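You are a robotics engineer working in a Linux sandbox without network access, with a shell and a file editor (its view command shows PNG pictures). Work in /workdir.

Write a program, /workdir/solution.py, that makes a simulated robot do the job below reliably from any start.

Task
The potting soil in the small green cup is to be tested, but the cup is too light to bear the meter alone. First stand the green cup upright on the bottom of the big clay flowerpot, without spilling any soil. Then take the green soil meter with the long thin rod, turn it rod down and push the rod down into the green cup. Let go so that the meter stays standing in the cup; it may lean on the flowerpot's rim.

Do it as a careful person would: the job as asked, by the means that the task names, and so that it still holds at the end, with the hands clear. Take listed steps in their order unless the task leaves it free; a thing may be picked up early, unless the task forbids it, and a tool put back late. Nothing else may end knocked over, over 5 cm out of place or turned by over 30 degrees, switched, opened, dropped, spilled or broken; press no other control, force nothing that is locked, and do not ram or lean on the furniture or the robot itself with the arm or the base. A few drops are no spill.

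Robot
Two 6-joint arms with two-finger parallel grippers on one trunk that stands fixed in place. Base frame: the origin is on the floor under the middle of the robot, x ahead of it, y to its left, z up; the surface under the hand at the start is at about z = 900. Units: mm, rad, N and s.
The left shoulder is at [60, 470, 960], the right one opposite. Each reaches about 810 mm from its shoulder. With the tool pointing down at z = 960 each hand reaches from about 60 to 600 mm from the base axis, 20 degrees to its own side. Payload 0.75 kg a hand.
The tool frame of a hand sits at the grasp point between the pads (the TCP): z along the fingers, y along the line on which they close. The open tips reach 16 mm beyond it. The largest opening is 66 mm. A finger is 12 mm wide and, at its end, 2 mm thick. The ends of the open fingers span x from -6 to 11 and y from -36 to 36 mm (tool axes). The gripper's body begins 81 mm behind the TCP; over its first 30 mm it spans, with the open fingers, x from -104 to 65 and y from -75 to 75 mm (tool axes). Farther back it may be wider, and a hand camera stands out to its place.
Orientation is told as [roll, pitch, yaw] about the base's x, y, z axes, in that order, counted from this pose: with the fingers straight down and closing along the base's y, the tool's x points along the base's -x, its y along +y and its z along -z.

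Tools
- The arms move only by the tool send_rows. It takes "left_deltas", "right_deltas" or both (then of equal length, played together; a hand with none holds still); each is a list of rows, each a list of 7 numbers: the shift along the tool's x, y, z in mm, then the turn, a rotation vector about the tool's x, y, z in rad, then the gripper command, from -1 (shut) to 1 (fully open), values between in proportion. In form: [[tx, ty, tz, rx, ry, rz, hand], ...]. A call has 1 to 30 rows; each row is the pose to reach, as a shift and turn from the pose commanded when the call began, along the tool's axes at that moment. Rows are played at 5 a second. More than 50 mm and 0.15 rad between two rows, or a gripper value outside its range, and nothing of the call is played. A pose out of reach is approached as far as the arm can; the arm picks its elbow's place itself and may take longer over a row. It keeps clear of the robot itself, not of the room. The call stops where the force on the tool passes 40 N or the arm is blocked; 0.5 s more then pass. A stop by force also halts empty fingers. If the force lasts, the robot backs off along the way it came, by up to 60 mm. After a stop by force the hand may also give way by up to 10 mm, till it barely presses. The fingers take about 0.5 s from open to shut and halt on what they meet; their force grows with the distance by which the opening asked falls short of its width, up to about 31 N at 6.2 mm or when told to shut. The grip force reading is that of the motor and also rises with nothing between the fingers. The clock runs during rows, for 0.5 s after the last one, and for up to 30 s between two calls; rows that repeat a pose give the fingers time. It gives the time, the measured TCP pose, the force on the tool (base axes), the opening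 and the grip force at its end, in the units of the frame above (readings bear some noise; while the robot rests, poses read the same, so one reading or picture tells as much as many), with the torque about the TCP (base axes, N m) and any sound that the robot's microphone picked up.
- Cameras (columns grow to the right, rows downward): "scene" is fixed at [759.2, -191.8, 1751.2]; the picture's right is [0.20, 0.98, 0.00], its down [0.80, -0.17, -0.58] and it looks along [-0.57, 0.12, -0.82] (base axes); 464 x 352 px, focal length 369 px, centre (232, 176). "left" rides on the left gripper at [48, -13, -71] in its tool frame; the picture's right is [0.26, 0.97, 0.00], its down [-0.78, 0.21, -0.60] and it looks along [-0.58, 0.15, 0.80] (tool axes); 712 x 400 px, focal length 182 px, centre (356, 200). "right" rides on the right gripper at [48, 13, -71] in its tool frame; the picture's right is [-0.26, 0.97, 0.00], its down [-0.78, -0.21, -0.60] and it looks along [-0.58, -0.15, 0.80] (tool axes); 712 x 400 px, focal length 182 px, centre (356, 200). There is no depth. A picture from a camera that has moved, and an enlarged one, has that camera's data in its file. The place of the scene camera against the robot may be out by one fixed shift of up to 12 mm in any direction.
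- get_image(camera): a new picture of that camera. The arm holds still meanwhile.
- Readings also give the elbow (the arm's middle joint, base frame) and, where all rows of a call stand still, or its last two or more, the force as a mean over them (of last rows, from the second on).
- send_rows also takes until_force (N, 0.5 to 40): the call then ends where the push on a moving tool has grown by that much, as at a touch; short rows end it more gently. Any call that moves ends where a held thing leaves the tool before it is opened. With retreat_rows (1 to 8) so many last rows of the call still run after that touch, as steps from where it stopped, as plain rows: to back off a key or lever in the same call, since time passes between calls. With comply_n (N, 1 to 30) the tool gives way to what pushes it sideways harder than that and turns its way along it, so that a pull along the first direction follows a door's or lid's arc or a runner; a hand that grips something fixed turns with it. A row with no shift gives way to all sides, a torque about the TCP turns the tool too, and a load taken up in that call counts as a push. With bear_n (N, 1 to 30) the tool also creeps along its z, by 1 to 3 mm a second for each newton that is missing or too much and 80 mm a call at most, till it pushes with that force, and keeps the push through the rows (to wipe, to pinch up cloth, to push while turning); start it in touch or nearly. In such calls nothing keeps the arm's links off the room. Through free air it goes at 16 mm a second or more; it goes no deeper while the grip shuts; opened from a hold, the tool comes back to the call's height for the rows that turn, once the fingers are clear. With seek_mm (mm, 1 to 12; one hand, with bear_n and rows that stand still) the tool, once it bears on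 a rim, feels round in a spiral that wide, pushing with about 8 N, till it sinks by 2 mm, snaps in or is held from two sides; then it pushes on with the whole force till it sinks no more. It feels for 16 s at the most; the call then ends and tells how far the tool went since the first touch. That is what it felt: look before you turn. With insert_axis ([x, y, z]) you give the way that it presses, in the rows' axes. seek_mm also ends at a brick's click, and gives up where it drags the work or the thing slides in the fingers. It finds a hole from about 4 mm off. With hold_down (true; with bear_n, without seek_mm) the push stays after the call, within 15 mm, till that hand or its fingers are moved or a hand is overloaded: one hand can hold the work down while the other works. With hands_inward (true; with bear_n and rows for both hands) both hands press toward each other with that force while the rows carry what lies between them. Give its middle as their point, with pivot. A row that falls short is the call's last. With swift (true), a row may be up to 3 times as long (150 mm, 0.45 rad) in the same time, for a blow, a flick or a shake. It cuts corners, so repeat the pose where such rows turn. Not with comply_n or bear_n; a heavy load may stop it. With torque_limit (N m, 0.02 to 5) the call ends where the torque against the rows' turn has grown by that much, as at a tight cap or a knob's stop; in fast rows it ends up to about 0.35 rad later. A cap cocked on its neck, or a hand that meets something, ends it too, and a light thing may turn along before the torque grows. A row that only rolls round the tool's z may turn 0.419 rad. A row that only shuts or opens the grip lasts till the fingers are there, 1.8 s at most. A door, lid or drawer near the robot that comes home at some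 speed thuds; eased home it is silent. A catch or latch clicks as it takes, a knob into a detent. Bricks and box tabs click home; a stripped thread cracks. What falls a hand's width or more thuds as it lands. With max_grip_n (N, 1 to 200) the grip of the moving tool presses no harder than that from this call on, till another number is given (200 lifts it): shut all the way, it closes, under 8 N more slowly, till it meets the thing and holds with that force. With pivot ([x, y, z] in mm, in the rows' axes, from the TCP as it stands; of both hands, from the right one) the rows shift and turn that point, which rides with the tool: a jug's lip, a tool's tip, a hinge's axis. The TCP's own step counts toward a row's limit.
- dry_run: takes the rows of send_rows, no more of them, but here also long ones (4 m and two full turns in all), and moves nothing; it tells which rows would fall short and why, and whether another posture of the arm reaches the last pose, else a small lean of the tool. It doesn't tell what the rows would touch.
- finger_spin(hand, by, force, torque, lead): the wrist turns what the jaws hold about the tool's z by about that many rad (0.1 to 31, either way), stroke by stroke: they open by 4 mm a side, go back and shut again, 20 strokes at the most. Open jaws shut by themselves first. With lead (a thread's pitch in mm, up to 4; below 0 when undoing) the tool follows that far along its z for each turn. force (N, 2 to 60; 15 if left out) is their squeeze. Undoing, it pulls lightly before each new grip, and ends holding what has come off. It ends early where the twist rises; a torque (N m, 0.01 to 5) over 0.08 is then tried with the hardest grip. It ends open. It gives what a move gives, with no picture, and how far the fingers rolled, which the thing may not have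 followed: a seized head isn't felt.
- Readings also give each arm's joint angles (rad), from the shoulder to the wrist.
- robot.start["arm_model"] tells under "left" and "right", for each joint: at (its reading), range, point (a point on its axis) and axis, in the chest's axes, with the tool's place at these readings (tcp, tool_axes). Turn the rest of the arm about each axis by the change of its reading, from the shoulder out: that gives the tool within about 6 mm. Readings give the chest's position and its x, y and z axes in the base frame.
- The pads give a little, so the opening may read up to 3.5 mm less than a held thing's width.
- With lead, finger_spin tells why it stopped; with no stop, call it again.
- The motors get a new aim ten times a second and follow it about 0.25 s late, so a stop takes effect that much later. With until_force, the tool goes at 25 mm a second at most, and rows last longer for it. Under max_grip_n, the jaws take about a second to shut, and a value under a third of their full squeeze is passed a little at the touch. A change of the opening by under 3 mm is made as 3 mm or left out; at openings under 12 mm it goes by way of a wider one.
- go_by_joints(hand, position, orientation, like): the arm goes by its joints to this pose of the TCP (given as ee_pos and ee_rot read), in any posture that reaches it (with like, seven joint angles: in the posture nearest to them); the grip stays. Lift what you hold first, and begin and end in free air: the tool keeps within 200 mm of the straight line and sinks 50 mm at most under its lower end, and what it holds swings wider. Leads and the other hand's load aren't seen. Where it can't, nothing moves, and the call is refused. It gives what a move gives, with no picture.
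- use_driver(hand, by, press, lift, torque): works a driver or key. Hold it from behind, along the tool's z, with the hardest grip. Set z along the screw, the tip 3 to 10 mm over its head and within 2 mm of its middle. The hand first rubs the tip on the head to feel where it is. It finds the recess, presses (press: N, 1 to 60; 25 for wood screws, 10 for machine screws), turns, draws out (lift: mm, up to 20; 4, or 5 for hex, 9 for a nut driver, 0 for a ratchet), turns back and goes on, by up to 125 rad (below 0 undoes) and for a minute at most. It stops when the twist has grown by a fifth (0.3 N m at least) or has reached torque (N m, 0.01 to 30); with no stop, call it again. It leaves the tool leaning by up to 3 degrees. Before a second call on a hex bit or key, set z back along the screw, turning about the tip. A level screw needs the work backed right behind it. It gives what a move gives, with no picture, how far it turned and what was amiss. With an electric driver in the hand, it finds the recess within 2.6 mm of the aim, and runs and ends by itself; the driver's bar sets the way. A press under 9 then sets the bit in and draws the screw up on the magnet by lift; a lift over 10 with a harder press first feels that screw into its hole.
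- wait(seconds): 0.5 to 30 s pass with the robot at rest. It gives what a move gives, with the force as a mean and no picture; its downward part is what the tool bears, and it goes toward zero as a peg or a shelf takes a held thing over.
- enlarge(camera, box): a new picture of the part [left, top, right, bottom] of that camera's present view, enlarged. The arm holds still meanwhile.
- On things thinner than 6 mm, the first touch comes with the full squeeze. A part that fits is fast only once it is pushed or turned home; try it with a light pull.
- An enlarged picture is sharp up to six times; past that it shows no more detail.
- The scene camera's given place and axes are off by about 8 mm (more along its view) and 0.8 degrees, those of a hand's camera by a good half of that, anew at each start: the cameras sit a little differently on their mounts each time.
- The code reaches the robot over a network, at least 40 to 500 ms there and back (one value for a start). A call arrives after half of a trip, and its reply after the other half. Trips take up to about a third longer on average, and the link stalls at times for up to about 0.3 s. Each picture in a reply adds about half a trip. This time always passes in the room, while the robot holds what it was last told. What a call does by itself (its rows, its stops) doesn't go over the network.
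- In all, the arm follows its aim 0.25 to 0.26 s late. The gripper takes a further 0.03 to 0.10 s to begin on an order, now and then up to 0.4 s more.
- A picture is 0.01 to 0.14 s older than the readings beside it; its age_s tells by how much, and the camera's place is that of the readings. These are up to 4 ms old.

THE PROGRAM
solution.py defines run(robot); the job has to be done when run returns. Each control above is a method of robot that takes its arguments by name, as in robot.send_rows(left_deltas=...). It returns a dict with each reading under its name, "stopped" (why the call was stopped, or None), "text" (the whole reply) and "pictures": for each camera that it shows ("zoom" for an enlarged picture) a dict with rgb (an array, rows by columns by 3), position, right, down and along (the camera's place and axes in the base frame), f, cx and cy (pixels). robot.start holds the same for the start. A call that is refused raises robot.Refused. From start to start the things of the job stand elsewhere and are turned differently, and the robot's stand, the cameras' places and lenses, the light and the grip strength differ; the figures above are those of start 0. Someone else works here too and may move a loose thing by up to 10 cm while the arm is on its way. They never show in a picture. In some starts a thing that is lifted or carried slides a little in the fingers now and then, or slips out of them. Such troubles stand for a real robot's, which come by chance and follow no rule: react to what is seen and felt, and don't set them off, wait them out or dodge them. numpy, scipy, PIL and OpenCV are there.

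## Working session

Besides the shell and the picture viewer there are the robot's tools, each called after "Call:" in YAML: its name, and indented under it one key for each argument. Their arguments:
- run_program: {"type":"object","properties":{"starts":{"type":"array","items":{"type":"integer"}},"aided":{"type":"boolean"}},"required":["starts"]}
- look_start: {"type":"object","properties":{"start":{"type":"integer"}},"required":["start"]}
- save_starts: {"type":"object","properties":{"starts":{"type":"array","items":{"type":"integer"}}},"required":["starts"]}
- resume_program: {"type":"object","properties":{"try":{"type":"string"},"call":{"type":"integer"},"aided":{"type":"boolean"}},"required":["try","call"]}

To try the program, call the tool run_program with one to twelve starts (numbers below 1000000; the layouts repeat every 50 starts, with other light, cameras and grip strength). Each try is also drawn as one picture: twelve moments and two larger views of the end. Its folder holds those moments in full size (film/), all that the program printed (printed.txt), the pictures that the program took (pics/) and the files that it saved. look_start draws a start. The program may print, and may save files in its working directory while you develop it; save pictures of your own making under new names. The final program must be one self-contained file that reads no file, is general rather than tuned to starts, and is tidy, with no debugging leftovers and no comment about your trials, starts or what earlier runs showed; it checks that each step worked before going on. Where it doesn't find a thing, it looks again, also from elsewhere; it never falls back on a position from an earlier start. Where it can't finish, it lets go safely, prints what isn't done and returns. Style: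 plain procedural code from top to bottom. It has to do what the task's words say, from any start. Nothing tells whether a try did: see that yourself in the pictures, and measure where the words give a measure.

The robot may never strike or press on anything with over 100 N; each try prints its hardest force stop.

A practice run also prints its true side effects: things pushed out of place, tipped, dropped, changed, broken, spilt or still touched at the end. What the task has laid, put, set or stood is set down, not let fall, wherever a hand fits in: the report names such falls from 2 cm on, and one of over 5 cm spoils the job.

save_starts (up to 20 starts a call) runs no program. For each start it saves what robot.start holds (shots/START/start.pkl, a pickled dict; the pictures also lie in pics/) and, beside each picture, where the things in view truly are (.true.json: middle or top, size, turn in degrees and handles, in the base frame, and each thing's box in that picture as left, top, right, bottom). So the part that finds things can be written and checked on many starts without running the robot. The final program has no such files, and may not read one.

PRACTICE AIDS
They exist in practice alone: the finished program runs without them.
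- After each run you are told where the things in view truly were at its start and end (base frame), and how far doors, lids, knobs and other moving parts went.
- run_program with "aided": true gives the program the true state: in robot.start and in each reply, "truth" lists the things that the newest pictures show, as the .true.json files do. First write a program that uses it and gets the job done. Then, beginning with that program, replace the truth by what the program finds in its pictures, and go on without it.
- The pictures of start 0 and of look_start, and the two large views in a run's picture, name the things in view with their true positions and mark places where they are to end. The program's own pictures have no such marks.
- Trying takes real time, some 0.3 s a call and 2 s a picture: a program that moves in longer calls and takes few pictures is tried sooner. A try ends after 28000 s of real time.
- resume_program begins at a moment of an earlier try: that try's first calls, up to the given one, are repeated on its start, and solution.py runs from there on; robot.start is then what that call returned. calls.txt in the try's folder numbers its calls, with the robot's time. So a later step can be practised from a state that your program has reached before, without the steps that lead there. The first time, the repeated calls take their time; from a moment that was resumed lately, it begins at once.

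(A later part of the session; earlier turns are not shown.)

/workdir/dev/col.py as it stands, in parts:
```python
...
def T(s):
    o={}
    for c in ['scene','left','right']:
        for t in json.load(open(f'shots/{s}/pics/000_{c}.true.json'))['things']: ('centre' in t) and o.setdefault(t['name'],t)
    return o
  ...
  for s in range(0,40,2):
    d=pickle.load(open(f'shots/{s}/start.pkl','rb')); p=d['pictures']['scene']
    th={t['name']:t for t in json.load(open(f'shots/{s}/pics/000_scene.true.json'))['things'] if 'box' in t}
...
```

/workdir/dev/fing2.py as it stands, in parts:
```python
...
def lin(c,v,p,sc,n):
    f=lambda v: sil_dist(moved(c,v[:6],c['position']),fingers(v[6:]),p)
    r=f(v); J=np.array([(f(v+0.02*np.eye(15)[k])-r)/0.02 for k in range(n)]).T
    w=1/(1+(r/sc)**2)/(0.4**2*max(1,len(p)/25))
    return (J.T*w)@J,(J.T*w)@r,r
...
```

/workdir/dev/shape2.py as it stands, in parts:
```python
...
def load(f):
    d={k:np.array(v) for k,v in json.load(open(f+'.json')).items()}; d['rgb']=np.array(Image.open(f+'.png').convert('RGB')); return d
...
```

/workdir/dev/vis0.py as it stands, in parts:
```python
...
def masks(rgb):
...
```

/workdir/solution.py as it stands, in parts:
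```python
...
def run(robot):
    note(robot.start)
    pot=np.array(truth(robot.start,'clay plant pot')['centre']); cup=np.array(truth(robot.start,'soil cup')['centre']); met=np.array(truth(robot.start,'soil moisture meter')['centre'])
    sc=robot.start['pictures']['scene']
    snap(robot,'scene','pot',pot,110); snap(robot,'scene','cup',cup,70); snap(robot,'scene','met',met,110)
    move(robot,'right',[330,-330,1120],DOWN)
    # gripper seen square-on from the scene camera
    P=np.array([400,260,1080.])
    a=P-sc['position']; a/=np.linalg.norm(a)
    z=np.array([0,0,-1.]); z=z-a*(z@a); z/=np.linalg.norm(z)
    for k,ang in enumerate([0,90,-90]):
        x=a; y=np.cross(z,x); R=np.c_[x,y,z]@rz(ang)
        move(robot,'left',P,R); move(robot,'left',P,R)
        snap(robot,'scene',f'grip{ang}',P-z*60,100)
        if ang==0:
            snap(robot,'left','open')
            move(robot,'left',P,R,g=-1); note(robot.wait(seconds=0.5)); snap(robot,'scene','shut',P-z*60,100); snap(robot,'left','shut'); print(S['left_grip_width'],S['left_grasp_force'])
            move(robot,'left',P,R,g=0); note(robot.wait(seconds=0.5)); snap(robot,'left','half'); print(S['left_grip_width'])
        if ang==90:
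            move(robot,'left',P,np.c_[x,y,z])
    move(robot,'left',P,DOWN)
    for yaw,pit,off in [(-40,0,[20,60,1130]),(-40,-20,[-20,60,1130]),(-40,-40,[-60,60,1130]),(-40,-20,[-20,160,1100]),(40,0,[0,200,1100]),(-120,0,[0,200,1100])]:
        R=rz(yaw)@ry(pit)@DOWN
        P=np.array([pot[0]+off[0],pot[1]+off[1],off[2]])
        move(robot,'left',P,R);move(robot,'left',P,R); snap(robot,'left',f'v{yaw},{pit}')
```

View /workdir/dev/m.png

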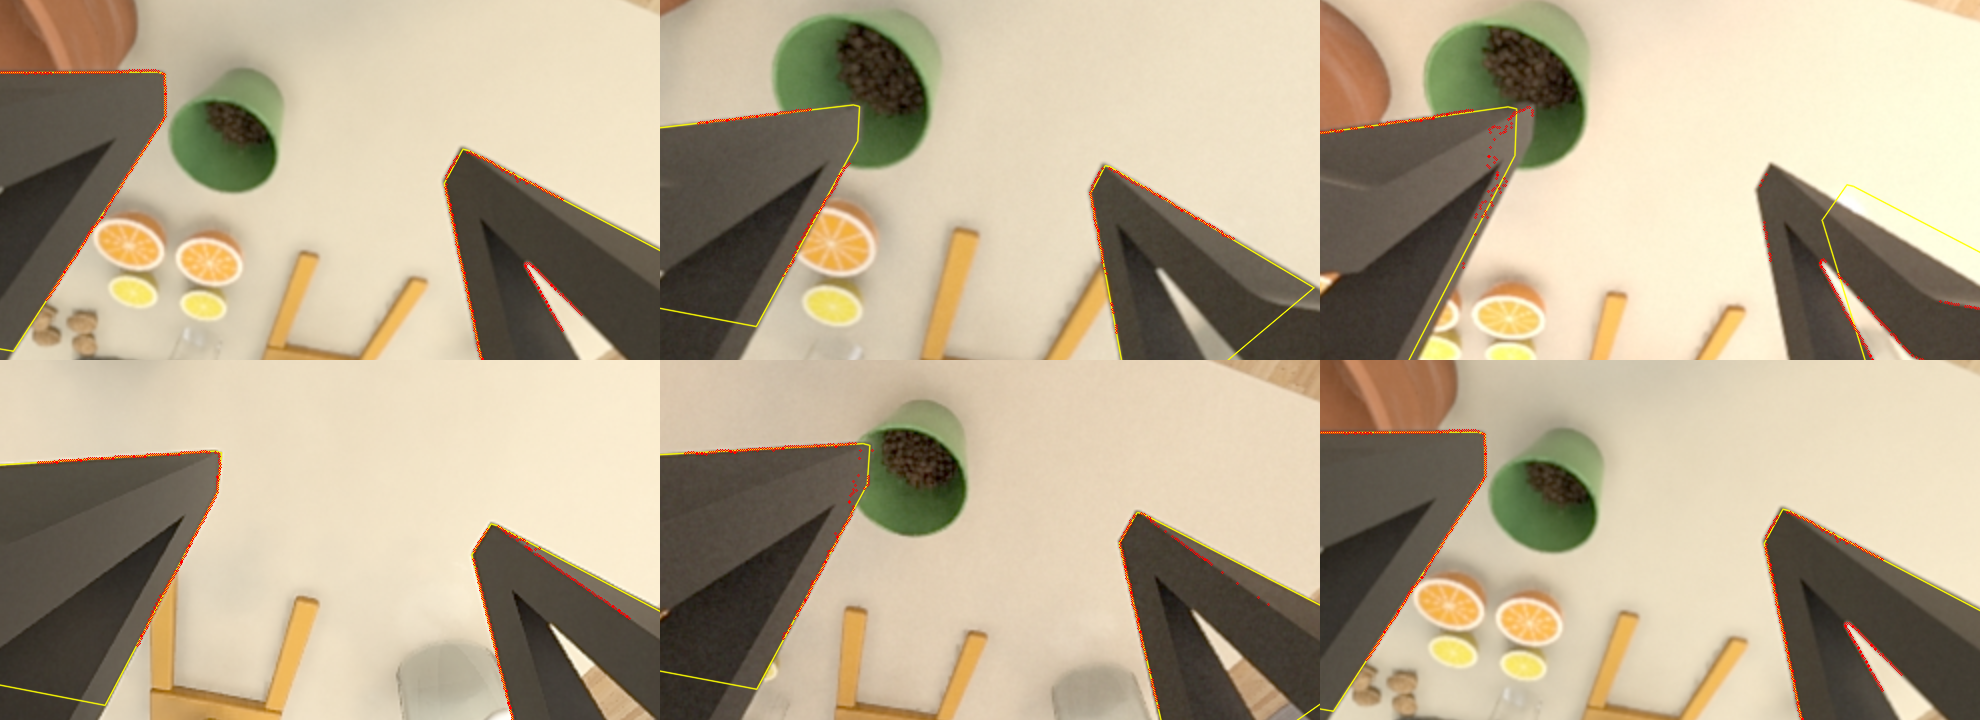

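```bash
cd /workdir; mkdir -p src; cat > src/a_head.py <<'E'
"""Stand the cup of soil in the flowerpot, then stand the soil meter in the cup.

Lengths are in mm, poses are 4 x 4 matrices. Every picture is used to fit the outlines of the known shapes.
The fits feed one running estimate of where the things are and how far the hands and the cameras lie off
their readings. The moves are planned against that estimate and checked in new pictures.
"""
import cv2
import numpy as np
from scipy.spatial.transform import Rotation

HANDS = ("left", "right")
TABLE_Z = 900.0
WORK_AREA = ((190, 610), (-470, 520))
FULL_OPENING = 66.0
UP = np.array([0.0, 0.0, 1.0])
TOOL_DOWN = np.diag([-1.0, 1.0, -1.0])

# Pot and cup have their origin in the middle of their foot. The meter has it in the middle of its housing,
# with x toward the rod's tip and z out of the display.
POT_HEIGHT, POT_FLOOR = 140.0, 8.0
POT_OUTSIDE = ([0, 104, 107, 140], [50, 69, 76, 77.5])
POT_INSIDE = ([8, 104, 112, 140], [45, 62, 67, 69.5])
CUP_HEIGHT, CUP_FLOOR, CUP_FOOT, CUP_RIM, CUP_WALL = 87.0, 4.0, 32.6, 39.0, 2.0
HOUSING = np.array([40.0, 22.0, 11.0])
ROD_TIP = 180.0


# ---------------------------------------------------------------- geometry

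def unit(v):
    return np.asarray(v, float) / (np.linalg.norm(v) + 1e-12)


def heading(degrees):
    return np.array([np.cos(np.radians(degrees)), np.sin(np.radians(degrees)), 0.0])


def bearing(v):
    return np.degrees(np.arctan2(v[1], v[0]))


def turn(axis, degrees):
    return cv2.Rodrigues(unit(axis) * np.radians(degrees))[0]


def rotation_vector(matrix):
    return Rotation.from_matrix(matrix).as_rotvec()


def angle_between(a, b):
    return np.degrees(np.arccos(np.clip(unit(a) @ unit(b), -1, 1)))


def pose_of(position=(0, 0, 0), axes=np.eye(3)):
    pose = np.eye(4)
    pose[:3, :3], pose[:3, 3] = axes, position
    return pose


def inverse(pose):
    return pose_of(-pose[:3, :3].T @ pose[:3, 3], pose[:3, :3].T)


def carry(pose, points):
    return np.asarray(points, float) @ pose[:3, :3].T + pose[:3, 3]


def shifted(pose, by):
    return pose_of(pose[:3, 3] + by, pose[:3, :3])


def nudged(pose, change):
    """The pose shifted by change[:3] and turned about its own origin by the rotation vector change[3:]."""
    return pose_of(pose[:3, 3] + change[:3], cv2.Rodrigues(np.array(change[3:], float))[0] @ pose[:3, :3])


def difference(start, end):
    return np.r_[end[:3, 3] - start[:3, 3], rotation_vector(end[:3, :3] @ start[:3, :3].T)]


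def apart(a, b):
    """Distance and angle in degrees between two poses."""
    change = difference(a, b)
    return np.linalg.norm(change[:3]), np.degrees(np.linalg.norm(change[3:]))


# ---------------------------------------------------------------- shapes

def rings(profile, count=48):
    a = np.linspace(0, 2 * np.pi, count, endpoint=False)
    return np.vstack([np.c_[r * np.cos(a), r * np.sin(a), np.full(count, z)] for r, z in profile])


def grid(xs, ys, zs):
    return np.array([[x, y, z] for x in xs for y in ys for z in zs], float)


def rounded_box(half, radius):
    ball = rings([(radius * np.cos(a), radius * np.sin(a)) for a in np.radians(np.arange(-90, 91, 18))], 20)
    return np.vstack([ball[(ball * corner >= -1e-6).all(1)] + corner * (half - radius)
                      for corner in grid((-1, 1), (-1, 1), (-1, 1))])


def finger_ends(opening):
    finger = np.vstack([grid((-0.7, 9.1), (0, 1.5), [16]), grid((-16.4, 14), [4.1], [-30]),
                        grid((-15, 18.7), [20.6], [-30])]) + [0, opening / 2, 0]
    return [finger, finger * [1, -1, 1]]


# A thing's outline is the union of the convex hulls of its parts; its filling is used to search for it.
PARTS = {"pot": [rings([(48.5, 0), (50, 2), (69.5, 106.7)]),
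                 rings([(74, 106.7), (76, 109.7), (77.5, 137.4), (77, POT_HEIGHT)])],
         "cup": [rings([(CUP_FOOT, 0), (CUP_RIM, CUP_HEIGHT)])],
         "meter": [rounded_box(HOUSING, 6.0)]}
FILLING = {"pot": rings([(44, 6), (52, 45), (60, 85), (71, 132), (35, 132)], 12),
           "cup": rings([(28, 4), (31, 42), (34, 82), (15, 82)], 10),
           "meter": grid(np.linspace(-35, 35, 6), (-18, 18), (-3, 9))}
ROD = grid(np.linspace(HOUSING[0] + 8, ROD_TIP, 20), [0], [0])
COLOUR = {"pot": "clay", "cup": "green", "meter": "green"}
REST_HEIGHT = {"pot": 0.0, "cup": 0.0, "meter": HOUSING[2]}
E
cat > src/b_see.py <<'E'


# ---------------------------------------------------------------- the estimate

BLOCKS = ("scene", "left", "right", "left camera", "right camera", "pot", "cup", "meter")


def block(name):
    return slice(6 * BLOCKS.index(name), 6 * BLOCKS.index(name) + 6)


def variances(mm, degrees):
    return np.diag(np.r_[np.broadcast_to(mm, 3), np.radians(np.broadcast_to(degrees, 3))] ** 2)


def loosen(w, name, mm, degrees):
    w["cov"][block(name), block(name)] += variances(mm, degrees)


def reset(w, name, pose, mm, degrees):
    w["poses"][name] = pose
    w["cov"][block(name), :] = w["cov"][:, block(name)] = 0
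    loosen(w, name, mm, degrees)


def read_pose(w, hand):
    axes = Rotation.from_euler("xyz", w["readings"][hand + "_ee_rot"]).as_matrix() @ TOOL_DOWN
    return pose_of(w["readings"][hand + "_ee_pos"], axes)


def hand_pose(w, hand, poses=None):
    """Where the hand truly is: its reading plus its estimated error."""
    error, read = (poses or w["poses"])[hand], w["read"][hand]
    return pose_of(read[:3, 3] + error[:3, 3], error[:3, :3] @ read[:3, :3])


def thing_pose(w, name, poses=None):
    """A held thing is kept in the frame of its hand, any other in the base frame."""
    pose, hand = (poses or w["poses"])[name], w["holder"].get(name)
    return hand_pose(w, hand, poses) @ pose if hand else pose


def camera_pose(w, camera, poses=None):
    poses = poses or w["poses"]
    return poses["scene"] if camera == "scene" else hand_pose(w, camera, poses) @ poses[camera + " camera"]


def take_readings(w, reply):
    """Keep the newest readings. A hand's error changes with its posture, so a move makes it less certain."""
    w["readings"].update({key: value for key, value in reply.items() if key.startswith(HANDS)})
    for hand in HANDS:
        read = read_pose(w, hand)
        mm, degrees = apart(w["read"].get(hand, read), read)
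        loosen(w, hand, np.sqrt(0.03 * mm + 0.1 * degrees), np.sqrt(0.002 * mm + 0.02 * degrees))
        w["read"][hand] = read
    return reply


def new_world(robot):
    w = {"robot": robot, "readings": {}, "read": {}, "poses": {}, "cov": np.zeros((6 * len(BLOCKS),) * 2),
         "holder": {}, "seen": set(), "light": {}, "opening": dict.fromkeys(HANDS, FULL_OPENING)}
    take_readings(w, robot.start)
    for camera, picture in robot.start["pictures"].items():
        told = pose_of(picture["position"], np.c_[picture["right"], picture["down"], picture["along"]])
        told[:3, :3] = Rotation.from_matrix(told[:3, :3]).as_matrix()
        w["light"][camera] = table_colour(picture["rgb"])
        if camera == "scene":
            reset(w, "scene", told, 10, 0.7)
        else:
            reset(w, camera, np.eye(4), 5, 2.5)
            reset(w, camera + " camera", inverse(w["read"][camera]) @ told, 5, 0.4)
    for name in PARTS:
        reset(w, name, pose_of(), 1000, 90)
    return w


# ---------------------------------------------------------------- pictures

def chroma(rgb):
    smooth = cv2.GaussianBlur(rgb.astype(np.float32), (0, 0), 0.8) + 4
    return smooth, np.log(smooth[..., 1] / smooth[..., 0]), np.log(smooth[..., 1] / smooth[..., 2])


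def table_colour(rgb):
    """Colour cast and brightness of the pale worktop, against which all colours are judged."""
    smooth, over_red, over_blue = chroma(rgb)
    bright = smooth[..., 1] > 0.65 * np.percentile(smooth[..., 1], 90)
    pale = bright & (smooth.max(2) < 252) & (abs(over_red + 0.07) < 0.15) & (abs(over_blue - 0.18) < 0.18)
    pale = pale if pale.sum() > 500 else bright
    return np.median(over_red[pale]), np.median(over_blue[pale]), np.percentile(smooth[..., 1][bright], 60)


def make_view(w, camera, picture):
    """A picture with its colour masks."""
    smooth, over_red, over_blue = chroma(picture["rgb"])
    red_cast, blue_cast, brightness = w["light"][camera]
    over_red, over_blue = over_red - red_cast, over_blue - blue_cast
    red, green, blue = np.moveaxis(smooth, 2, 0)
    view = {"camera": camera, "rgb": picture["rgb"], "f": picture["f"], "centre": (picture["cx"], picture["cy"]),
            "green": (over_red > 0.05) & (over_blue > 0.08) & (over_red + over_blue / 2 > 0.2) & (green > blue + 6),
            "clay": (over_red < -0.34) & (over_blue > 0.05) & (over_blue < 0.85) & (red > green + 14),
            "pale": (abs(over_red) < 0.11) & (abs(over_blue) < 0.22) & (green > 0.4 * brightness)}
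    view["dark"] = (smooth.max(2) < 0.52 * brightness) & ~view["green"] & (over_red > -0.25)
    around = cv2.morphologyEx(blue, cv2.MORPH_CLOSE, np.ones((15, 15), np.uint8))
    view["rod"] = (blue < 0.75 * around) & (over_red < -0.12)
    return view


def project(view, points):
    """Pixel places of points given in the camera's frame."""
    return view["f"] * points[..., :2] / np.maximum(points[..., 2:], 5.0) + view["centre"]


def sample(image, pixels, outside=0):
    at = np.floor(pixels).astype(int)
    inside = (at >= 0).all(-1) & (at < image.shape[1::-1]).all(-1)
    return np.where(inside, image[at[..., 1] * inside, at[..., 0] * inside], outside)


def edge_points(view, colour, hiding):
    """Sub-pixel border points of a colour and their normals, without those that border on a hiding colour."""
    mask = cv2.morphologyEx(view[colour].astype(np.uint8), cv2.MORPH_OPEN, np.ones((3, 3), np.uint8))
    borders = [b for b in cv2.findContours(mask, cv2.RETR_EXTERNAL, cv2.CHAIN_APPROX_NONE)[0] if len(b) > 20]
    at = np.vstack([b[:, 0] for b in borders] + [np.zeros((0, 2), int)])
    at = at[(at > 3).all(1) & (at < np.array(mask.shape[::-1]) - 4).all(1)]
    if not len(at):
        return np.zeros((0, 2)), np.zeros((0, 2))
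    filled = cv2.drawContours(np.zeros(mask.shape, np.float32), borders, -1, 1, -1)
    down, right = np.gradient(cv2.GaussianBlur(filled, (0, 0), 2.0))
    normals = -np.c_[right[at[:, 1], at[:, 0]], down[at[:, 1], at[:, 0]]]
    normals /= np.linalg.norm(normals, axis=1, keepdims=True) + 1e-9
    steps = np.arange(-2.5, 3.6, 0.5)
    across = (at[:, None] + steps[:, None] * normals[:, None]).astype(np.float32)
    colours = cv2.remap(view["rgb"].astype(np.float32), across[..., 0], across[..., 1], cv2.INTER_LINEAR)
    contrast = colours[:, :1] - colours[:, -1:]
    share = np.clip(((colours - colours[:, -1:]) * contrast).sum(2) / ((contrast ** 2).sum(2) + 1e-6), 0, 1)
    points = at + 0.5 + (steps[0] + 0.5 * (share.sum(1) - 0.5))[:, None] * normals
    keep = np.linalg.norm(contrast[:, 0], axis=1) > 15
    for other in hiding:
        keep &= sample(view[other], points + 4 * normals) == 0
    return points[keep], normals[keep]


def outline_distance(view, parts, points):
    """How far pixels lie outside the outline of some convex parts, and the outline's normal there."""
    distances, normals = [], []
    for part in parts:
        pixels = project(view, part)
        corners = pixels[cv2.convexHull(pixels.astype(np.float32), returnPoints=False)[:, 0]]
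        sides = np.roll(corners, -1, 0) - corners
        outward = sides[:, ::-1] * [1, -1] / (np.linalg.norm(sides, axis=1, keepdims=True) + 1e-9)
        beyond = points @ outward.T - (corners * outward).sum(1)
        distances.append(beyond.max(1))
        normals.append(outward[beyond.argmax(1)])
    nearest, each = np.argmin(distances, 0), np.arange(len(points))
    return np.array(distances)[nearest, each], np.array(normals)[nearest, each]


def fit_outline(w, view, names, parts_at, edges, gate, blur, first=None):
    """One iterated Kalman update of the named blocks, which lays an outline on the edge points near it.

    Nothing is stored: the result holds the new poses and covariance and tells how well they fit.
    """
    points, normals = edges
    prior = np.linalg.inv(w["cov"])
    columns = np.concatenate([np.arange(len(prior))[block(name)] for name in names])
    change = np.zeros(len(prior)) if first is None else first

    def changed(by, which):
        return {**w["poses"], **{name: nudged(w["poses"][name], by[block(name)]) for name in which}}

    for width in np.r_[np.geomspace(gate, 4 * blur, 9), 4 * blur, 4 * blur]:
        gaps, outward = outline_distance(view, parts_at(changed(change, names)), points)
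        near = np.flatnonzero((abs(gaps) < width) & ((outward * normals).sum(1) > 0.7))
        if len(near) < 15:
            return None
        near = near[::1 + len(near) // 250]
        slopes = np.zeros((len(near), len(prior)))
        for column in columns:
            step = np.eye(len(prior))[column] * (0.05 if column % 6 < 3 else 3e-4)
            moved = outline_distance(view, parts_at(changed(change + step, names)), points[near])[0]
            slopes[:, column] = (moved - gaps[near]) / step[column]
        noise = max(blur, width / 8) ** 2 * max(1, len(near) / 25)
        weighted = slopes.T / (noise * (1 + (3 * gaps[near] / width) ** 2))
        information = prior + weighted @ slopes
        change = change - np.linalg.solve(information, weighted @ gaps[near] + prior @ change)
    poses = changed(change, BLOCKS)
    gaps, outward = outline_distance(view, parts_at(poses), points)
    facing = (outward * normals).sum(1) > 0.7
    hits = np.sum(facing & (abs(gaps) < 2.5 * blur))
    return {"poses": poses, "cov": np.linalg.inv(information), "surprise": change @ prior @ change, "hits": hits,
            "agreement": hits / max(1, np.sum(facing & (abs(gaps) < 14 * blur)))}


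def calibrate_camera(w, view):
    """Find where a hand's camera truly sits, from the outline of the open fingers."""
    mount = view["camera"] + " camera"
    fingers = finger_ends(w["readings"][view["camera"] + "_grip_width"])
    points, normals = edge_points(view, "dark", [])
    tips = project(view, carry(inverse(w["poses"][mount]), [finger[:4].mean(0) for finger in fingers]))
    near = np.linalg.norm(points[:, None] - tips, axis=2).min(1) < 0.45 * np.linalg.norm(tips[0] - tips[1])
    fit = fit_outline(w, view, [mount], lambda poses: [carry(inverse(poses[mount]), f) for f in fingers],
                      (points[near], normals[near]), 30, 0.4)
    if fit is None or fit["hits"] < 120 or fit["agreement"] < 0.7:
        return False
    w.update(poses=fit["poses"], cov=fit["cov"])
    return True


def hiding_colours(name):
    return ["dark", "green" if name == "pot" else "clay"]


def search(w, view, name):
    """The place on the worktop where the thing would best explain the picture, or None."""
    to_camera = inverse(camera_pose(w, view["camera"]))
    wanted = view[COLOUR[name]].copy()
    if name == "meter" and "cup" in w["seen"]:
        wanted &= cv2.dilate(silhouette(w, view, "cup").astype(np.uint8), np.ones((7, 7))) == 0
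    worth = np.where(wanted, 1.0, np.where(np.any([view[c] for c in hiding_colours(name)], 0), 0.0, -0.6))
    places = grid(np.arange(*WORK_AREA[0], 6), np.arange(*WORK_AREA[1], 6), [TABLE_Z + REST_HEIGHT[name]])
    nearby = cv2.dilate(wanted.astype(np.uint8), np.ones((31, 31)))
    places = places[sample(nearby, project(view, carry(to_camera, places + FILLING[name].mean(0)))) > 0]
    rod = cv2.GaussianBlur(cv2.dilate(view["rod"].astype(np.float32), np.ones((5, 5))), (0, 0), 1.5)
    best, best_score = None, 0.0
    for yaw in range(0, 360, 4) if name == "meter" else [0]:
        axes = turn(UP, yaw)
        inner = carry(to_camera, places[:, None] + FILLING[name] @ axes.T)
        score = (sample(worth, project(view, inner)) / np.maximum(inner[..., 2], 30) ** 2).mean(1)
        if name == "meter":
            score *= 0.2 + sample(rod, project(view, carry(to_camera, places[:, None] + ROD @ axes.T))).mean(1)
        if len(score) and score.max() > best_score:
            best, best_score = pose_of(places[score.argmax()], axes), score.max()
    return best


def silhouette(w, view, name, poses=None):
    seen_from = inverse(camera_pose(w, view["camera"], poses)) @ thing_pose(w, name, poses)
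    mask = np.zeros(view["rgb"].shape[:2], np.uint8)
    for part in PARTS[name]:
        pixels = np.clip(project(view, carry(seen_from, part)) - 0.5, -9000, 9000)
        cv2.fillConvexPoly(mask, cv2.convexHull(np.round(pixels).astype(np.int32)), 1)
    return mask > 0


def fit_thing(w, view, name, gate):
    """Fit a thing near where it is expected. The fit, or None if the picture doesn't bear it out."""
    camera, holder = view["camera"], w["holder"].get(name)
    names = {name, camera} | ({holder} if holder else set())
    hiding = hiding_colours(name)

    def parts_at(poses):
        seen_from = inverse(camera_pose(w, camera, poses)) @ thing_pose(w, name, poses)
        return [carry(seen_from, part) for part in PARTS[name]]

    scale = view["f"] / max(parts_at(w["poses"])[0][:, 2].mean(), 40)
    edges = edge_points(view, COLOUR[name], hiding[1:] if camera == "scene" else hiding)
    fit = fit_outline(w, view, names, parts_at, edges, max(gate * scale, 4), max(0.4, 0.35 * scale))
    if fit is None:
        return None
    shape = silhouette(w, view, name, fit["poses"])
    fit["cover"] = np.sum(shape & view[COLOUR[name]]) / max(1, np.sum(shape & ~view[hiding[0]] & ~view[hiding[1]]))
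    good = fit["hits"] > max(30, 50 * scale) and fit["agreement"] > 0.6 and fit["cover"] > 0.55
    return fit if good else None


def track(w, view, name, gate=20):
    """Update the estimate if the thing shows about where it is expected."""
    fit = fit_thing(w, view, name, gate) if name in w["seen"] else None
    if fit is None or fit["surprise"] > 25:
        return False
    w.update(poses=fit["poses"], cov=fit["cov"])
    return True


def locate(w, view, name):
    """Update the estimate of a thing on the worktop, which may have been moved since it was last seen."""
    if track(w, view, name):
        return True
    place = search(w, view, name)
    if place is None:
        return False
    trial = {**w, "poses": dict(w["poses"]), "cov": w["cov"].copy(), "holder": {**w["holder"], name: None}}
    reset(trial, name, place, (30, 30, 0.3), (0.1, 0.1, 15))
    fit = fit_thing(trial, view, name, 14)
    if fit is None or fit["surprise"] > 25:
        return False
    w.update(poses=fit["poses"], cov=fit["cov"], holder=trial["holder"], seen=w["seen"] | {name})
    return True
E
cat > dev/tsee.py <<'E'
import sys,pickle,json,time,types; sys.path.insert(0,'dev')
exec(open('src/a_head.py').read()+open('src/b_see.py').read())
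from col import T
np.set_printoptions(precision=1,suppress=True,linewidth=200)
NM={'pot':'clay plant pot','cup':'soil cup','meter':'soil moisture meter'}
X=pickle.load(open('dev/mount.pkl','rb'))
def tpose(t,n):
    y=t['yaw']; c=np.array(t['centre'])
    return c[:2]-(70*heading(y)[:2] if n=='meter' else 0),y
for s in (map(int,sys.argv[1:]) if len(sys.argv)>1 else range(40)):
    d=pickle.load(open(f'shots/{s}/start.pkl','rb')); t=T(s); t0=time.time()
    w=new_world(types.SimpleNamespace(start=d)); V={c:make_view(w,c,p) for c,p in d['pictures'].items()}
    o=f'{s} '
    for h in HANDS:
        m0=w['poses'][h+' camera']; ok=calibrate_camera(w,V[h]); o+=f"{h[0]}:{int(ok)} {np.linalg.norm(difference(m0,w['poses'][h+' camera'])[:3]-X[s+40*(h=='right')][:3]):.1f} "
    for c in('scene','left','right'):
        o+=' '+c[0]+':'+''.join(n[0] if (locate if c=='scene' else track)(w,V[c],n) else '-' for n in PARTS)
    for n in PARTS:
        p,y=tpose(t[NM[n]],n); o+=f" {w['poses'][n][:2,3]-p}"
    o+=f" yaw {(bearing(w['poses']['meter'][:3,0])-y+180)%360-180:.1f} errL {np.degrees(rotation_vector(w['poses']['left'][:3,:3]))} {w['poses']['left'][:3,3]} {time.time()-t0:.1f}s"
    print(' '.join(o.split()))
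E
python3 dev/tsee.py
```

```text
0 l:1 0.3 r:1 1.2 s:pcm l:pc- r:--- [-8.9 0.1] [-4.9 1.3] [-11.3 -0. ] yaw -1.1 errL [ 1.8 -3.9 -0.7] [-4.4 -1.9 0.9] 0.7s
1 l:1 0.7 r:1 0.8 s:pcm l:pc- r:p-m [ 1.2 -3.3] [ 0.5 -2.7] [-0.3 -3.9] yaw -0.2 errL [-0.6 1. -0.2] [ 1. -2. 1.9] 0.7s
2 l:1 0.9 r:1 1.1 s:pcm l:pc- r:p-m [-1.7 1.6] [0.6 1.6] [-4.9 2.1] yaw -0.0 errL [-1.3 0. 1.1] [1.4 3.1 1.3] 0.8s
3 l:1 0.5 r:1 1.1 s:pcm l:pcm r:--m [-2.6 -4.1] [-1.8 -4. ] [-3. -4.7] yaw 0.2 errL [ 3. -1.6 0.9] [ 3.9 -1.2 1.4] 0.7s
4 l:1 0.8 r:1 2.6 s:pcm l:pc- r:pcm [-2.5 5.7] [-0.5 5.3] [-4.3 4.4] yaw -1.1 errL [-0.5 -2.2 0.2] [ 0.5 -1.5 -0.2] 0.7s
5 l:1 0.6 r:1 1.7 s:pcm l:pcm r:p-m [-4.1 -0.2] [-4.5 -0.6] [-4.3 -0.8] yaw 0.8 errL [ 1.7 0.6 -1.6] [-0.1 3.1 0.3] 0.8s
6 l:1 0.4 r:1 1.6 s:pcm l:pc- r:pc- [-0.8 0.6] [-3.1 -1.4] [ 2.8 -0.7] yaw 0.4 errL [ 3.4 -0.6 -0.1] [2.3 4.4 2.1] 0.7s
7 l:1 0.6 r:1 1.3 s:pcm l:pc- r:pcm [-1.2 -1.7] [-3. -4.3] [-0.2 -2. ] yaw 0.6 errL [ 2.8 -0.6 -1.2] [ 4.1 3.2 -3.5] 0.8s
8 l:1 0.7 r:1 1.5 s:pcm l:pc- r:pcm [-0.7 -3.6] [-1.3 -3.4] [-0.3 -4.5] yaw 0.2 errL [ 2.7 -0. 0.2] [ 2.4 -1.2 2.2] 0.8s
9 l:1 2.1 r:1 2.5 s:pcm l:pc- r:p-m [ 0.7 -3.7] [ 1. -3.5] [ 3.8 -3.7] yaw 0.3 errL [-1.3 2.5 -0.1] [ 2.4 -3.7 2.8] 0.7s
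10 l:1 30.9 r:1 1.1 s:pcm l:pc- r:pcm [-4.6 -1.5] [-4.6 -1.3] [-6.4 -1. ] yaw -0.4 errL [ 2.7 -0.9 -1.8] [0.9 0.3 1.6] 0.9s
11 l:1 0.4 r:1 0.8 s:pcm l:pc- r:pcm [-0.4 5.2] [3. 4.7] [-2.8 4.6] yaw -0.7 errL [-1.1 -0.9 5.7] [-0.4 -0.7 1.8] 0.8s
12 l:1 0.3 r:1 1.2 s:pc- l:-c- r:--- [0.7 0.5] [-1. -1.5] [-250.3 161.6] yaw 11.0 errL [-0.3 1.3 -0.1] [ 1.5 3.6 -0.2] 0.7s
13 l:1 1.1 r:1 1.5 s:pcm l:pcm r:--- [3.8 3.4] [3.2 3.8] [4.9 4. ] yaw 0.4 errL [-1.1 -0.4 2.7] [ 1.7 -1.4 3.9] 0.8s
14 l:1 0.4 r:1 1.1 s:pcm l:pc- r:pcm [ 1.6 -3. ] [-0.3 -1.4] [ 3.3 -1.4] yaw 1.0 errL [ 4.4 -1.1 -1.1] [6.6 1.1 0.4] 0.8s
15 l:1 0.7 r:1 1.2 s:pcm l:-c- r:pcm [-3.2 -5.6] [-2.1 -5.4] [-4.8 -6.7] yaw -0.7 errL [ 0.6 1.8 -0.3] [-0.4 3.7 2.8] 0.8s
16 l:1 0.3 r:1 0.8 s:pcm l:pc- r:p-m [-0. -1.1] [ 0.3 -1.8] [ 1.4 -2.2] yaw 0.7 errL [-1.9 3.9 0.8] [-1.1 0.7 3.9] 0.8s
17 l:1 0.1 r:1 2.1 s:pcm l:pc- r:pcm [3.3 2.4] [1.4 1.5] [5.9 1.3] yaw 0.6 errL [-1.3 -1.1 1. ] [ 0.9 -4.6 3.2] 0.8s
18 l:1 0.4 r:1 0.9 s:pcm l:pc- r:pcm [-1.8 -0. ] [-1.5 -0.4] [-2.3 0.3] yaw 0.2 errL [-0.4 1.4 -1.4] [-1.3 0.2 1.7] 0.8s
19 l:1 0.6 r:1 2.0 s:pcm l:pc- r:--- [-4.4 3.2] [-2.7 6.1] [-3.4 1.5] yaw 179.3 errL [-1.8 -0. -0.9] [-1.8 4.4 0.9] 0.8s
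20 l:1 0.3 r:1 1.2 s:pcm l:pc- r:pcm [-0.6 3. ] [-1.2 1. ] [-0.4 2.8] yaw 0.4 errL [ 4.4 -6.6 -2.3] [ 2.4 -6. 2.9] 0.9s
21 l:1 0.3 r:1 3.0 s:pcm l:pc- r:--- [-7.5 -5.2] [-6.3 -3.8] [-9.1 -8.5] yaw 1.0 errL [ 0.7 1.7 -2.7] [-3.5 -1. 1.4] 0.8s
22 l:1 0.6 r:1 1.9 s:pcm l:pc- r:--m [-3.8 -1.6] [-3.5 0.1] [-6.4 -4. ] yaw -0.5 errL [-0.8 -0.2 -0.2] [-0.4 -0.4 2.5] 0.8s
23 l:1 0.0 r:1 1.7 s:pcm l:pc- r:--- [-1.3 5.6] [-1.6 5.6] [-1.3 5.8] yaw -0.1 errL [ 0.4 -2.2 1.9] [0.1 0.6 3.2] 0.7s
24 l:1 0.2 r:1 5.3 s:pcm l:pcm r:pcm [-0.8 1. ] [-0.4 1.4] [-2.9 0.7] yaw -0.0 errL [-0.8 3. -2.9] [-0.1 2.6 2.4] 0.9s
25 l:1 0.2 r:1 3.1 s:pcm l:pc- r:pcm [-2.5 10.1] [-2.4 9.1] [-3.3 10.5] yaw -0.2 errL [-0.3 -3. -0.4] [-1.1 3.3 0.5] 0.8s
26 l:1 1.1 r:1 1.2 s:pcm l:pc- r:--m [-1. -3.2] [-2. -3.6] [ 1.8 -1.1] yaw 0.8 errL [ 0.4 -0.2 1.9] [-0.7 -3.5 1. ] 0.8s
27 l:1 0.5 r:1 1.8 s:pcm l:pc- r:pcm [-2.8 -4. ] [-4.3 -3. ] [-0.6 -4.4] yaw -0.0 errL [ 0.9 0.4 -1.4] [1.5 2.8 5. ] 0.7s
28 l:1 0.4 r:1 1.4 s:pcm l:pc- r:pcm [-1.9 -1.9] [-2.5 -4. ] [-0.9 -2.1] yaw -0.0 errL [ 1.3 2.7 -0.1] [-1. 0.5 0.3] 0.6s
29 l:1 0.6 r:1 1.1 s:pcm l:pcm r:--- [ 0.4 -2.5] [-0. -1.1] [-0.2 -3.8] yaw 0.2 errL [-1.7 2.2 -1.9] [-0.1 -0.7 2.7] 0.6s
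30 l:1 0.4 r:1 1.5 s:pcm l:pc- r:pcm [-2. 4.5] [-2.9 4. ] [-1.6 4.4] yaw -0.3 errL [-2.4 1.5 -0.6] [-3.3 3.5 3.1] 0.7s
31 l:1 0.3 r:1 1.3 s:pcm l:pc- r:p-m [-1.9 -4.3] [-3.3 -1.2] [-0.8 -5.3] yaw -0.4 errL [ 4.6 -3.9 1.6] [1.2 2.6 1.5] 0.7s
32 l:1 0.4 r:1 1.2 s:pcm l:pc- r:--m [-2.3 0.8] [-2.5 1.5] [-0.8 1. ] yaw 0.5 errL [ 3.2 -2.3 -0.6] [-0.3 1.9 1.3] 0.6s
33 l:1 0.3 r:1 1.7 s:pcm l:pc- r:pcm [-1.7 -5.6] [-2. -5.6] [-2.3 -5.4] yaw 0.3 errL [ 3.2 -1.9 0. ] [ 5.5 -1.4 0.9] 0.7s
34 l:1 0.3 r:1 1.6 s:pcm l:pc- r:p-m [1.2 2.5] [3.4 1.4] [0.8 2.8] yaw -0.3 errL [-1.2 -0.8 -2.1] [ 0.7 -1.8 1.8] 1.1s
35 l:1 0.3 r:1 2.1 s:pcm l:pc- r:--- [-3.5 2.4] [-3.7 2.2] [0. 3.5] yaw 0.1 errL [ 2.8 -2. 4.5] [1.6 2.3 2.9] 0.8s
36 l:1 0.5 r:1 1.6 s:pcm l:pc- r:--m [-5.3 -0.4] [-3.2 -0.5] [-3.9 -0.5] yaw -0.0 errL [ 2.3 -3. 1.9] [-0.3 -5. 1.8] 0.9s
37 l:1 0.3 r:1 1.1 s:pcm l:pcm r:p-m [2.6 3.4] [1.5 3.2] [4.5 4.8] yaw 0.0 errL [-3.1 0.7 -4.4] [-2.7 -3.2 0.8] 0.8s
38 l:1 0.1 r:1 1.7 s:pcm l:pc- r:pcm [-1.7 -1.3] [-0.8 -1.3] [-2.5 -2.1] yaw -0.2 errL [-1.1 0.4 0.5] [-1.3 -3.2 2.8] 1.1s
39 l:1 1.0 r:1 1.3 s:pcm l:-cm r:pcm [ 4.5 -0.1] [3.9 0.1] [4.4 0.2] yaw -0.5 errL [-1.4 -1.8 4.9] [-0. -8. 0.8] 1.0s
```

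```bash
cd /workdir; grep -ho '"name": "[a-z ]*\(lever\|ram\|crank\)", "centre": [^]]*]\(, "handles": \[\[[^]]*\)\?' shots/{0,1,4}/pics/*.true.json | sort -u; cat > src/c_move.py <<'E'


# ---------------------------------------------------------------- looking

def hand_view(w, hand):
    return make_view(w, hand, w["robot"].get_image(camera=hand)["pictures"][hand])


def scene_view(w, around=None, radius=170):
    """The whole picture of the scene camera, or an enlarged part around a point."""
    if around is not None:
        whole = w["robot"].start["pictures"]["scene"]
        size = np.array(whole["rgb"].shape[1::-1])
        point = carry(inverse(w["poses"]["scene"]), around)
        half = size * min(0.5, radius * whole["f"] / max(point[2], 100) / size[1])
        middle = np.clip(whole["f"] * point[:2] / max(point[2], 100) + (whole["cx"], whole["cy"]), half, size - half)
        if half[0] < 0.45 * size[0]:
            box = [int(round(v)) for v in (*(middle - half), *(middle + half))]
            return make_view(w, "scene", w["robot"].enlarge(camera="scene", box=box)["pictures"]["zoom"])
    return make_view(w, "scene", w["robot"].get_image(camera="scene")["pictures"]["scene"])


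# ---------------------------------------------------------------- the arms

LINK_TO_TOOL = np.array([[0.0, 0, 1], [0, 1, 0], [-1, 0, 0]])


def arm_of(w, hand):
    """The shoulder's place and the lengths of upper arm, forearm and hand."""
    if hand + " arm" not in w:
        start = w["robot"].start
        model = start["arm_model"][hand]
        chain = np.array([model["point"][1], model["point"][3], model["point"][5], model["tcp"]])
        w[hand + " arm"] = (chain[0] + start["chest position"], *np.linalg.norm(np.diff(chain, axis=0), axis=1))
    return w[hand + " arm"]


def joints_of(w, hand, pose):
    """Elbow-up joint angles in degrees: swing, upper arm's rise, elbow's bend and the wrist's roll, bend, roll.
    Also how many mm the arm is short of being stretched out."""
    shoulder, upper, fore, tool = arm_of(w, hand)
    wrist = pose[:3, 3] - tool * pose[:3, 2] - shoulder
    span = np.linalg.norm(wrist)
    bend = np.arccos(np.clip((span ** 2 - upper ** 2 - fore ** 2) / (2 * upper * fore), -1, 1))
    rise = np.arcsin(wrist[2] / span) + np.arctan2(fore * np.sin(bend), upper + fore * np.cos(bend))
    swing = bearing(wrist)
    m = (turn(UP, swing) @ turn((0, 1, 0), np.degrees(bend - rise))).T @ pose[:3, :3] @ LINK_TO_TOOL.T
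    wrist_angles = np.arctan2(m[1, 0], -m[2, 0]), np.arccos(np.clip(m[0, 0], -1, 1)), np.arctan2(m[0, 1], m[0, 2])
    return np.r_[swing, np.degrees([rise, bend, *wrist_angles])], upper + fore - span


def pose_at(w, hand, joints):
    shoulder, upper, fore, tool = arm_of(w, hand)
    along, across = (1, 0, 0), (0, 1, 0)
    upper_axes = turn(UP, joints[0]) @ turn(across, -joints[1])
    fore_axes = upper_axes @ turn(across, joints[2])
    axes = fore_axes @ turn(along, joints[3]) @ turn(across, joints[4]) @ turn(along, joints[5])
    return pose_of(shoulder + upper * upper_axes[:, 0] + fore * fore_axes[:, 0] + tool * axes[:, 0],
                   axes @ LINK_TO_TOOL)


def as_read(w, hand, pose):
    """What the readings will be when the hand truly has this pose."""
    error = w["poses"][hand]
    return pose_of(pose[:3, 3] - error[:3, 3], error[:3, :3].T @ pose[:3, :3])


def slack(w, hand, pose):
    """How far the pose is from the nearest limit of the arm, in mm or degrees; below 0 it is out of reach."""
    (swing, rise, bend, roll, wrist, twist), stretch = joints_of(w, hand, as_read(w, hand, pose))
    return min(stretch - 4, 100 - abs(swing), rise - 11, 140 - bend, 172 - abs(roll), wrist - 12, 123 - wrist,
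               172 - abs(twist))


def play(w, hand, waypoints, speed=100, **options):
    """Move through true poses, starting and ending gently. Returns why the move was stopped, or None."""
    path = [w["read"][hand]] + [as_read(w, hand, pose) for pose in waypoints]
    legs = [difference(a, b) for a, b in zip(path, path[1:])]
    rows_needed = [max(np.linalg.norm(leg[:3]) * 5 / speed, np.linalg.norm(leg[3:]) / min(0.1, speed / 900), 1e-6)
                   for leg in legs]
    marks = np.r_[0, np.cumsum(rows_needed)]
    count = int(np.ceil(marks[-1])) + (2 if marks[-1] > 2 else 0)
    pace = np.minimum(3, np.minimum(np.arange(1, count + 1), np.arange(count, 0, -1)))
    targets = []
    for mark in marks[-1] * np.cumsum(pace) / pace.sum():
        k = min(np.searchsorted(marks, mark, side="right") - 1, len(legs) - 1)
        targets.append(nudged(path[k], legs[k] * (mark - marks[k]) / rows_needed[k]))
    origin, grip = path[0], 2 * w["opening"][hand] / FULL_OPENING - 1
    for chunk in np.array_split(np.array(targets), 1 + (count - 1) // 30):
        rows = [[*difference(np.eye(4), inverse(origin) @ target).tolist(), grip] for target in chunk]
        stopped = take_readings(w, w["robot"].send_rows(**{hand + "_deltas": rows}, **options))["stopped"]
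        if stopped:
            return stopped
        origin = chunk[-1]
    return None


def settle(w, hand, pose, within=1.5):
    """The soft joints come to rest off their aim: in free air, correct until the hand is there."""
    for _ in range(5):
        mm, degrees = apart(hand_pose(w, hand), pose)
        if mm < within and degrees < within:
            break
        if mm > 25 or play(w, hand, [pose]):
            return False
    return apart(hand_pose(w, hand), pose)[0] < within + 4


def set_fingers(w, hand, opening):
    w["opening"][hand] = opening
    rows = [[0, 0, 0, 0, 0, 0, 2 * opening / FULL_OPENING - 1]] * 3
    take_readings(w, w["robot"].send_rows(**{hand + "_deltas": rows}))
    return w["readings"][hand + "_grip_width"]
E
cat > dev/dbg.py <<'E'


# ======== development hooks
import pickle
np.set_printoptions(precision=1,suppress=True,linewidth=200)
LOG=[]
NM={'pot':'clay plant pot','cup':'soil cup','meter':'soil moisture meter'}
TR={}
class Spy:
    def __init__(s,r): s.r=r; s.start=r.start; s.Refused=r.Refused; s.n=0; s.t=0; s.eat(r.start)
    def eat(s,rep):
        for t in rep.get('truth') or []:
            if 'centre' in t: TR[t['name']]=t
        s.t=rep.get('time',s.t)
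    def __getattr__(s,k):
        def f(**kw):
            rep=getattr(s.r,k)(**kw); s.n+=1; s.eat(rep)
            if rep.get('stopped'): print(f'   [{s.n}] STOPPED',rep['stopped'])
            for key in rep:
                if 'sound' in key or 'heard' in key or 'short' in key: print(f'   [{s.n}]',key,rep[key])
            return rep
        return f
def snapshot(w): return {k:(dict(v) if isinstance(v,dict) else set(v) if isinstance(v,set) else v) for k,v in w.items() if k!='robot'}
_mv=make_view
def make_view(w,camera,picture):
    v=_mv(w,camera,picture); v['n']=w['robot'].n
    LOG.append(dict(n=w['robot'].n,camera=camera,pic={k:picture[k] for k in('f','cx','cy')},jpg=cv2.imencode('.png',picture['rgb'])[1],before=snapshot(w),truth=dict(TR)))
    return v
def say(w,name):
    p=thing_pose(w,name); t=TR.get(NM[name]); c=carry(p,{'pot':[0,0,70],'cup':[0,0,42.5],'meter':[70,0,0]}[name])
    tilt=angle_between(p[:3,2],UP) if name!='meter' else angle_between(p[:3,0],-UP)
    o=f'{name} {c} tilt {tilt:.1f}'
    if t and 'truth' in w['robot'].start: o+=f" true {t['centre']} t{t.get('tilt')}"
    if w['holder'].get(name): o+=f" inhand {w['poses'][name][:3,3]} ax {np.degrees(w['poses'][name][:3,0 if name=='meter' else 2])}"
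    return o
def hook(fn):
    def f(w,view,name,*a,**k):
        ok=fn(w,view,name,*a,**k); c=view['camera']
        e='' if c=='scene' else f" err {w['poses'][c][:3,3]} {np.degrees(rotation_vector(w['poses'][c][:3,:3]))}"
        if w['robot'].__class__ is Spy and (ok or fn.__name__!='track' or not HUSH[0]):
            print(f"   [{view.get('n')}] {c} {fn.__name__} {'ok ' if ok else 'NO '}"+(say(w,name)+e if ok else name))
        if LOG: LOG[-1]['after']=snapshot(w)
        return ok
    return f
HUSH=[0]
track=hook(track); locate=hook(locate)
_run=run
def run(robot):
    try: _run(Spy(robot))
    finally: pickle.dump(LOG,open('log.pkl','wb'))
E
cat > dev/exp1.py <<'E'

def cup_grasp(azimuth, side, pitch=0, lean=4, depth=2):
    out = heading(azimuth)
    axes = np.c_[np.cross(side*out,-UP), side*out, -UP]
    axes = turn(np.cross(UP,out), lean) @ axes @ turn((0,1,0),pitch)
    return pose_of(out*(CUP_RIM-1.5)+UP*(CUP_HEIGHT-depth)-3*axes[:,0], axes)
def st(w,h,tag): print(tag,hand_pose(w,h)[:3,3],'F',w['readings'][h+'_contact_force'],'w',w['readings'][h+'_grip_width'],w['readings'][h+'_grasp_force'],'q',joints_of(w,h,w['read'][h])[0],np.degrees(w['readings'][h+'_joint angles']))
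def run(robot):
    w=new_world(robot); V={c:make_view(w,c,p) for c,p in robot.start['pictures'].items()}
    for h in HANDS: print(calibrate_camera(w,V[h]))
    for n in PARTS: locate(w,V['scene'],n)
    for h in HANDS:
        for n in PARTS: track(w,V[h],n)
    play(w,'right',[shifted(hand_pose(w,'right'),[0,0,40]),pose_of([300,-470,1160],TOOL_DOWN)],200)
    h='left'; sh=arm_of(w,h)[0]
    def g(): 
        c=w['poses']['cup'][:3,3]; return shifted(cup_grasp(bearing(sh-c),1),c)
    play(w,h,[shifted(g(),[0,0,110])]); v=hand_view(w,h); locate(w,v,'pot'); locate(w,v,'cup')
    w['opening'][h]=30
    play(w,h,[shifted(g(),[0,0,40])]); settle(w,h,shifted(g(),[0,0,40])); v=hand_view(w,h); locate(w,v,'cup')
    play(w,h,[g()],50); st(w,h,'down'); settle(w,h,g()); print(g()[:3,3]); v=hand_view(w,h); locate(w,v,'cup')
    set_fingers(w,h,0); st(w,h,'shut')
    reset(w,'cup',inverse(hand_pose(w,h))@w['poses']['cup'],4,5); w['holder']['cup']=h
    track(w,hand_view(w,h),'cup')
    p=hand_pose(w,h); play(w,h,[shifted(p,[0,0,30])],50); loosen(w,'cup',3,3); track(w,hand_view(w,h),'cup'); track(w,scene_view(w,p[:3,3],100),'cup'); st(w,h,'lift')
    play(w,h,[shifted(p,[0,0,160])]); loosen(w,'cup',3,3); v=hand_view(w,h); track(w,v,'cup'); track(w,v,'pot')
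    def tgt(z):
        c=w['poses']['pot'][:3,3]; u=heading(bearing(sh-c)); G=w['poses']['cup']; cur=thing_pose(w,'cup')
        hp=hand_pose(w,h); rot=turn(UP,bearing(u)-bearing(hp[:3,3]-cur[:3,3]))@turn(np.cross(cur[:3,2],UP),angle_between(cur[:3,2],UP))
        return pose_of(c-6*u+[0,0,z],rot@cur[:3,:3])@inverse(G)
    play(w,h,[tgt(155)]); settle(w,h,tgt(155)); loosen(w,'cup',2,2); v=hand_view(w,h); track(w,v,'cup'); track(w,v,'pot'); st(w,h,'over')
    v=scene_view(w,w['poses']['pot'][:3,3]+[0,0,130],150); track(w,v,'pot'); track(w,v,'cup')
    play(w,h,[tgt(60)],60); settle(w,h,tgt(60)); loosen(w,'cup',2,2); v=hand_view(w,h); track(w,v,'cup'); track(w,v,'pot'); st(w,h,'in')
    for z in(30,20,14,11,8,5,2,-1):
        play(w,h,[tgt(z)],30); st(w,h,f'z{z} {tgt(z)[:3,3]}')
        if z<15: loosen(w,'cup',1,1); v=hand_view(w,h); track(w,v,'cup'); track(w,v,'pot')
    scene_view(w,w['poses']['pot'][:3,3]+[0,0,130],110)
    set_fingers(w,h,10); st(w,h,'open')
    p=thing_pose(w,'cup'); w['holder']['cup']=None; reset(w,'cup',p,4,4)
    play(w,h,[shifted(hand_pose(w,h),[0,0,100])],60); v=hand_view(w,h); track(w,v,'pot'); track(w,v,'cup')
E
cat src/a_head.py src/b_see.py src/c_move.py dev/exp1.py dev/dbg.py > solution.py
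```

```text
"name": "coffee mill crank", "centre": [640.0, -518.0, 1109.0], "handles": [[640.0, -535.0, 1119.0
"name": "nut cracker ram", "centre": [700.0, -180.0, 1035.0]
```

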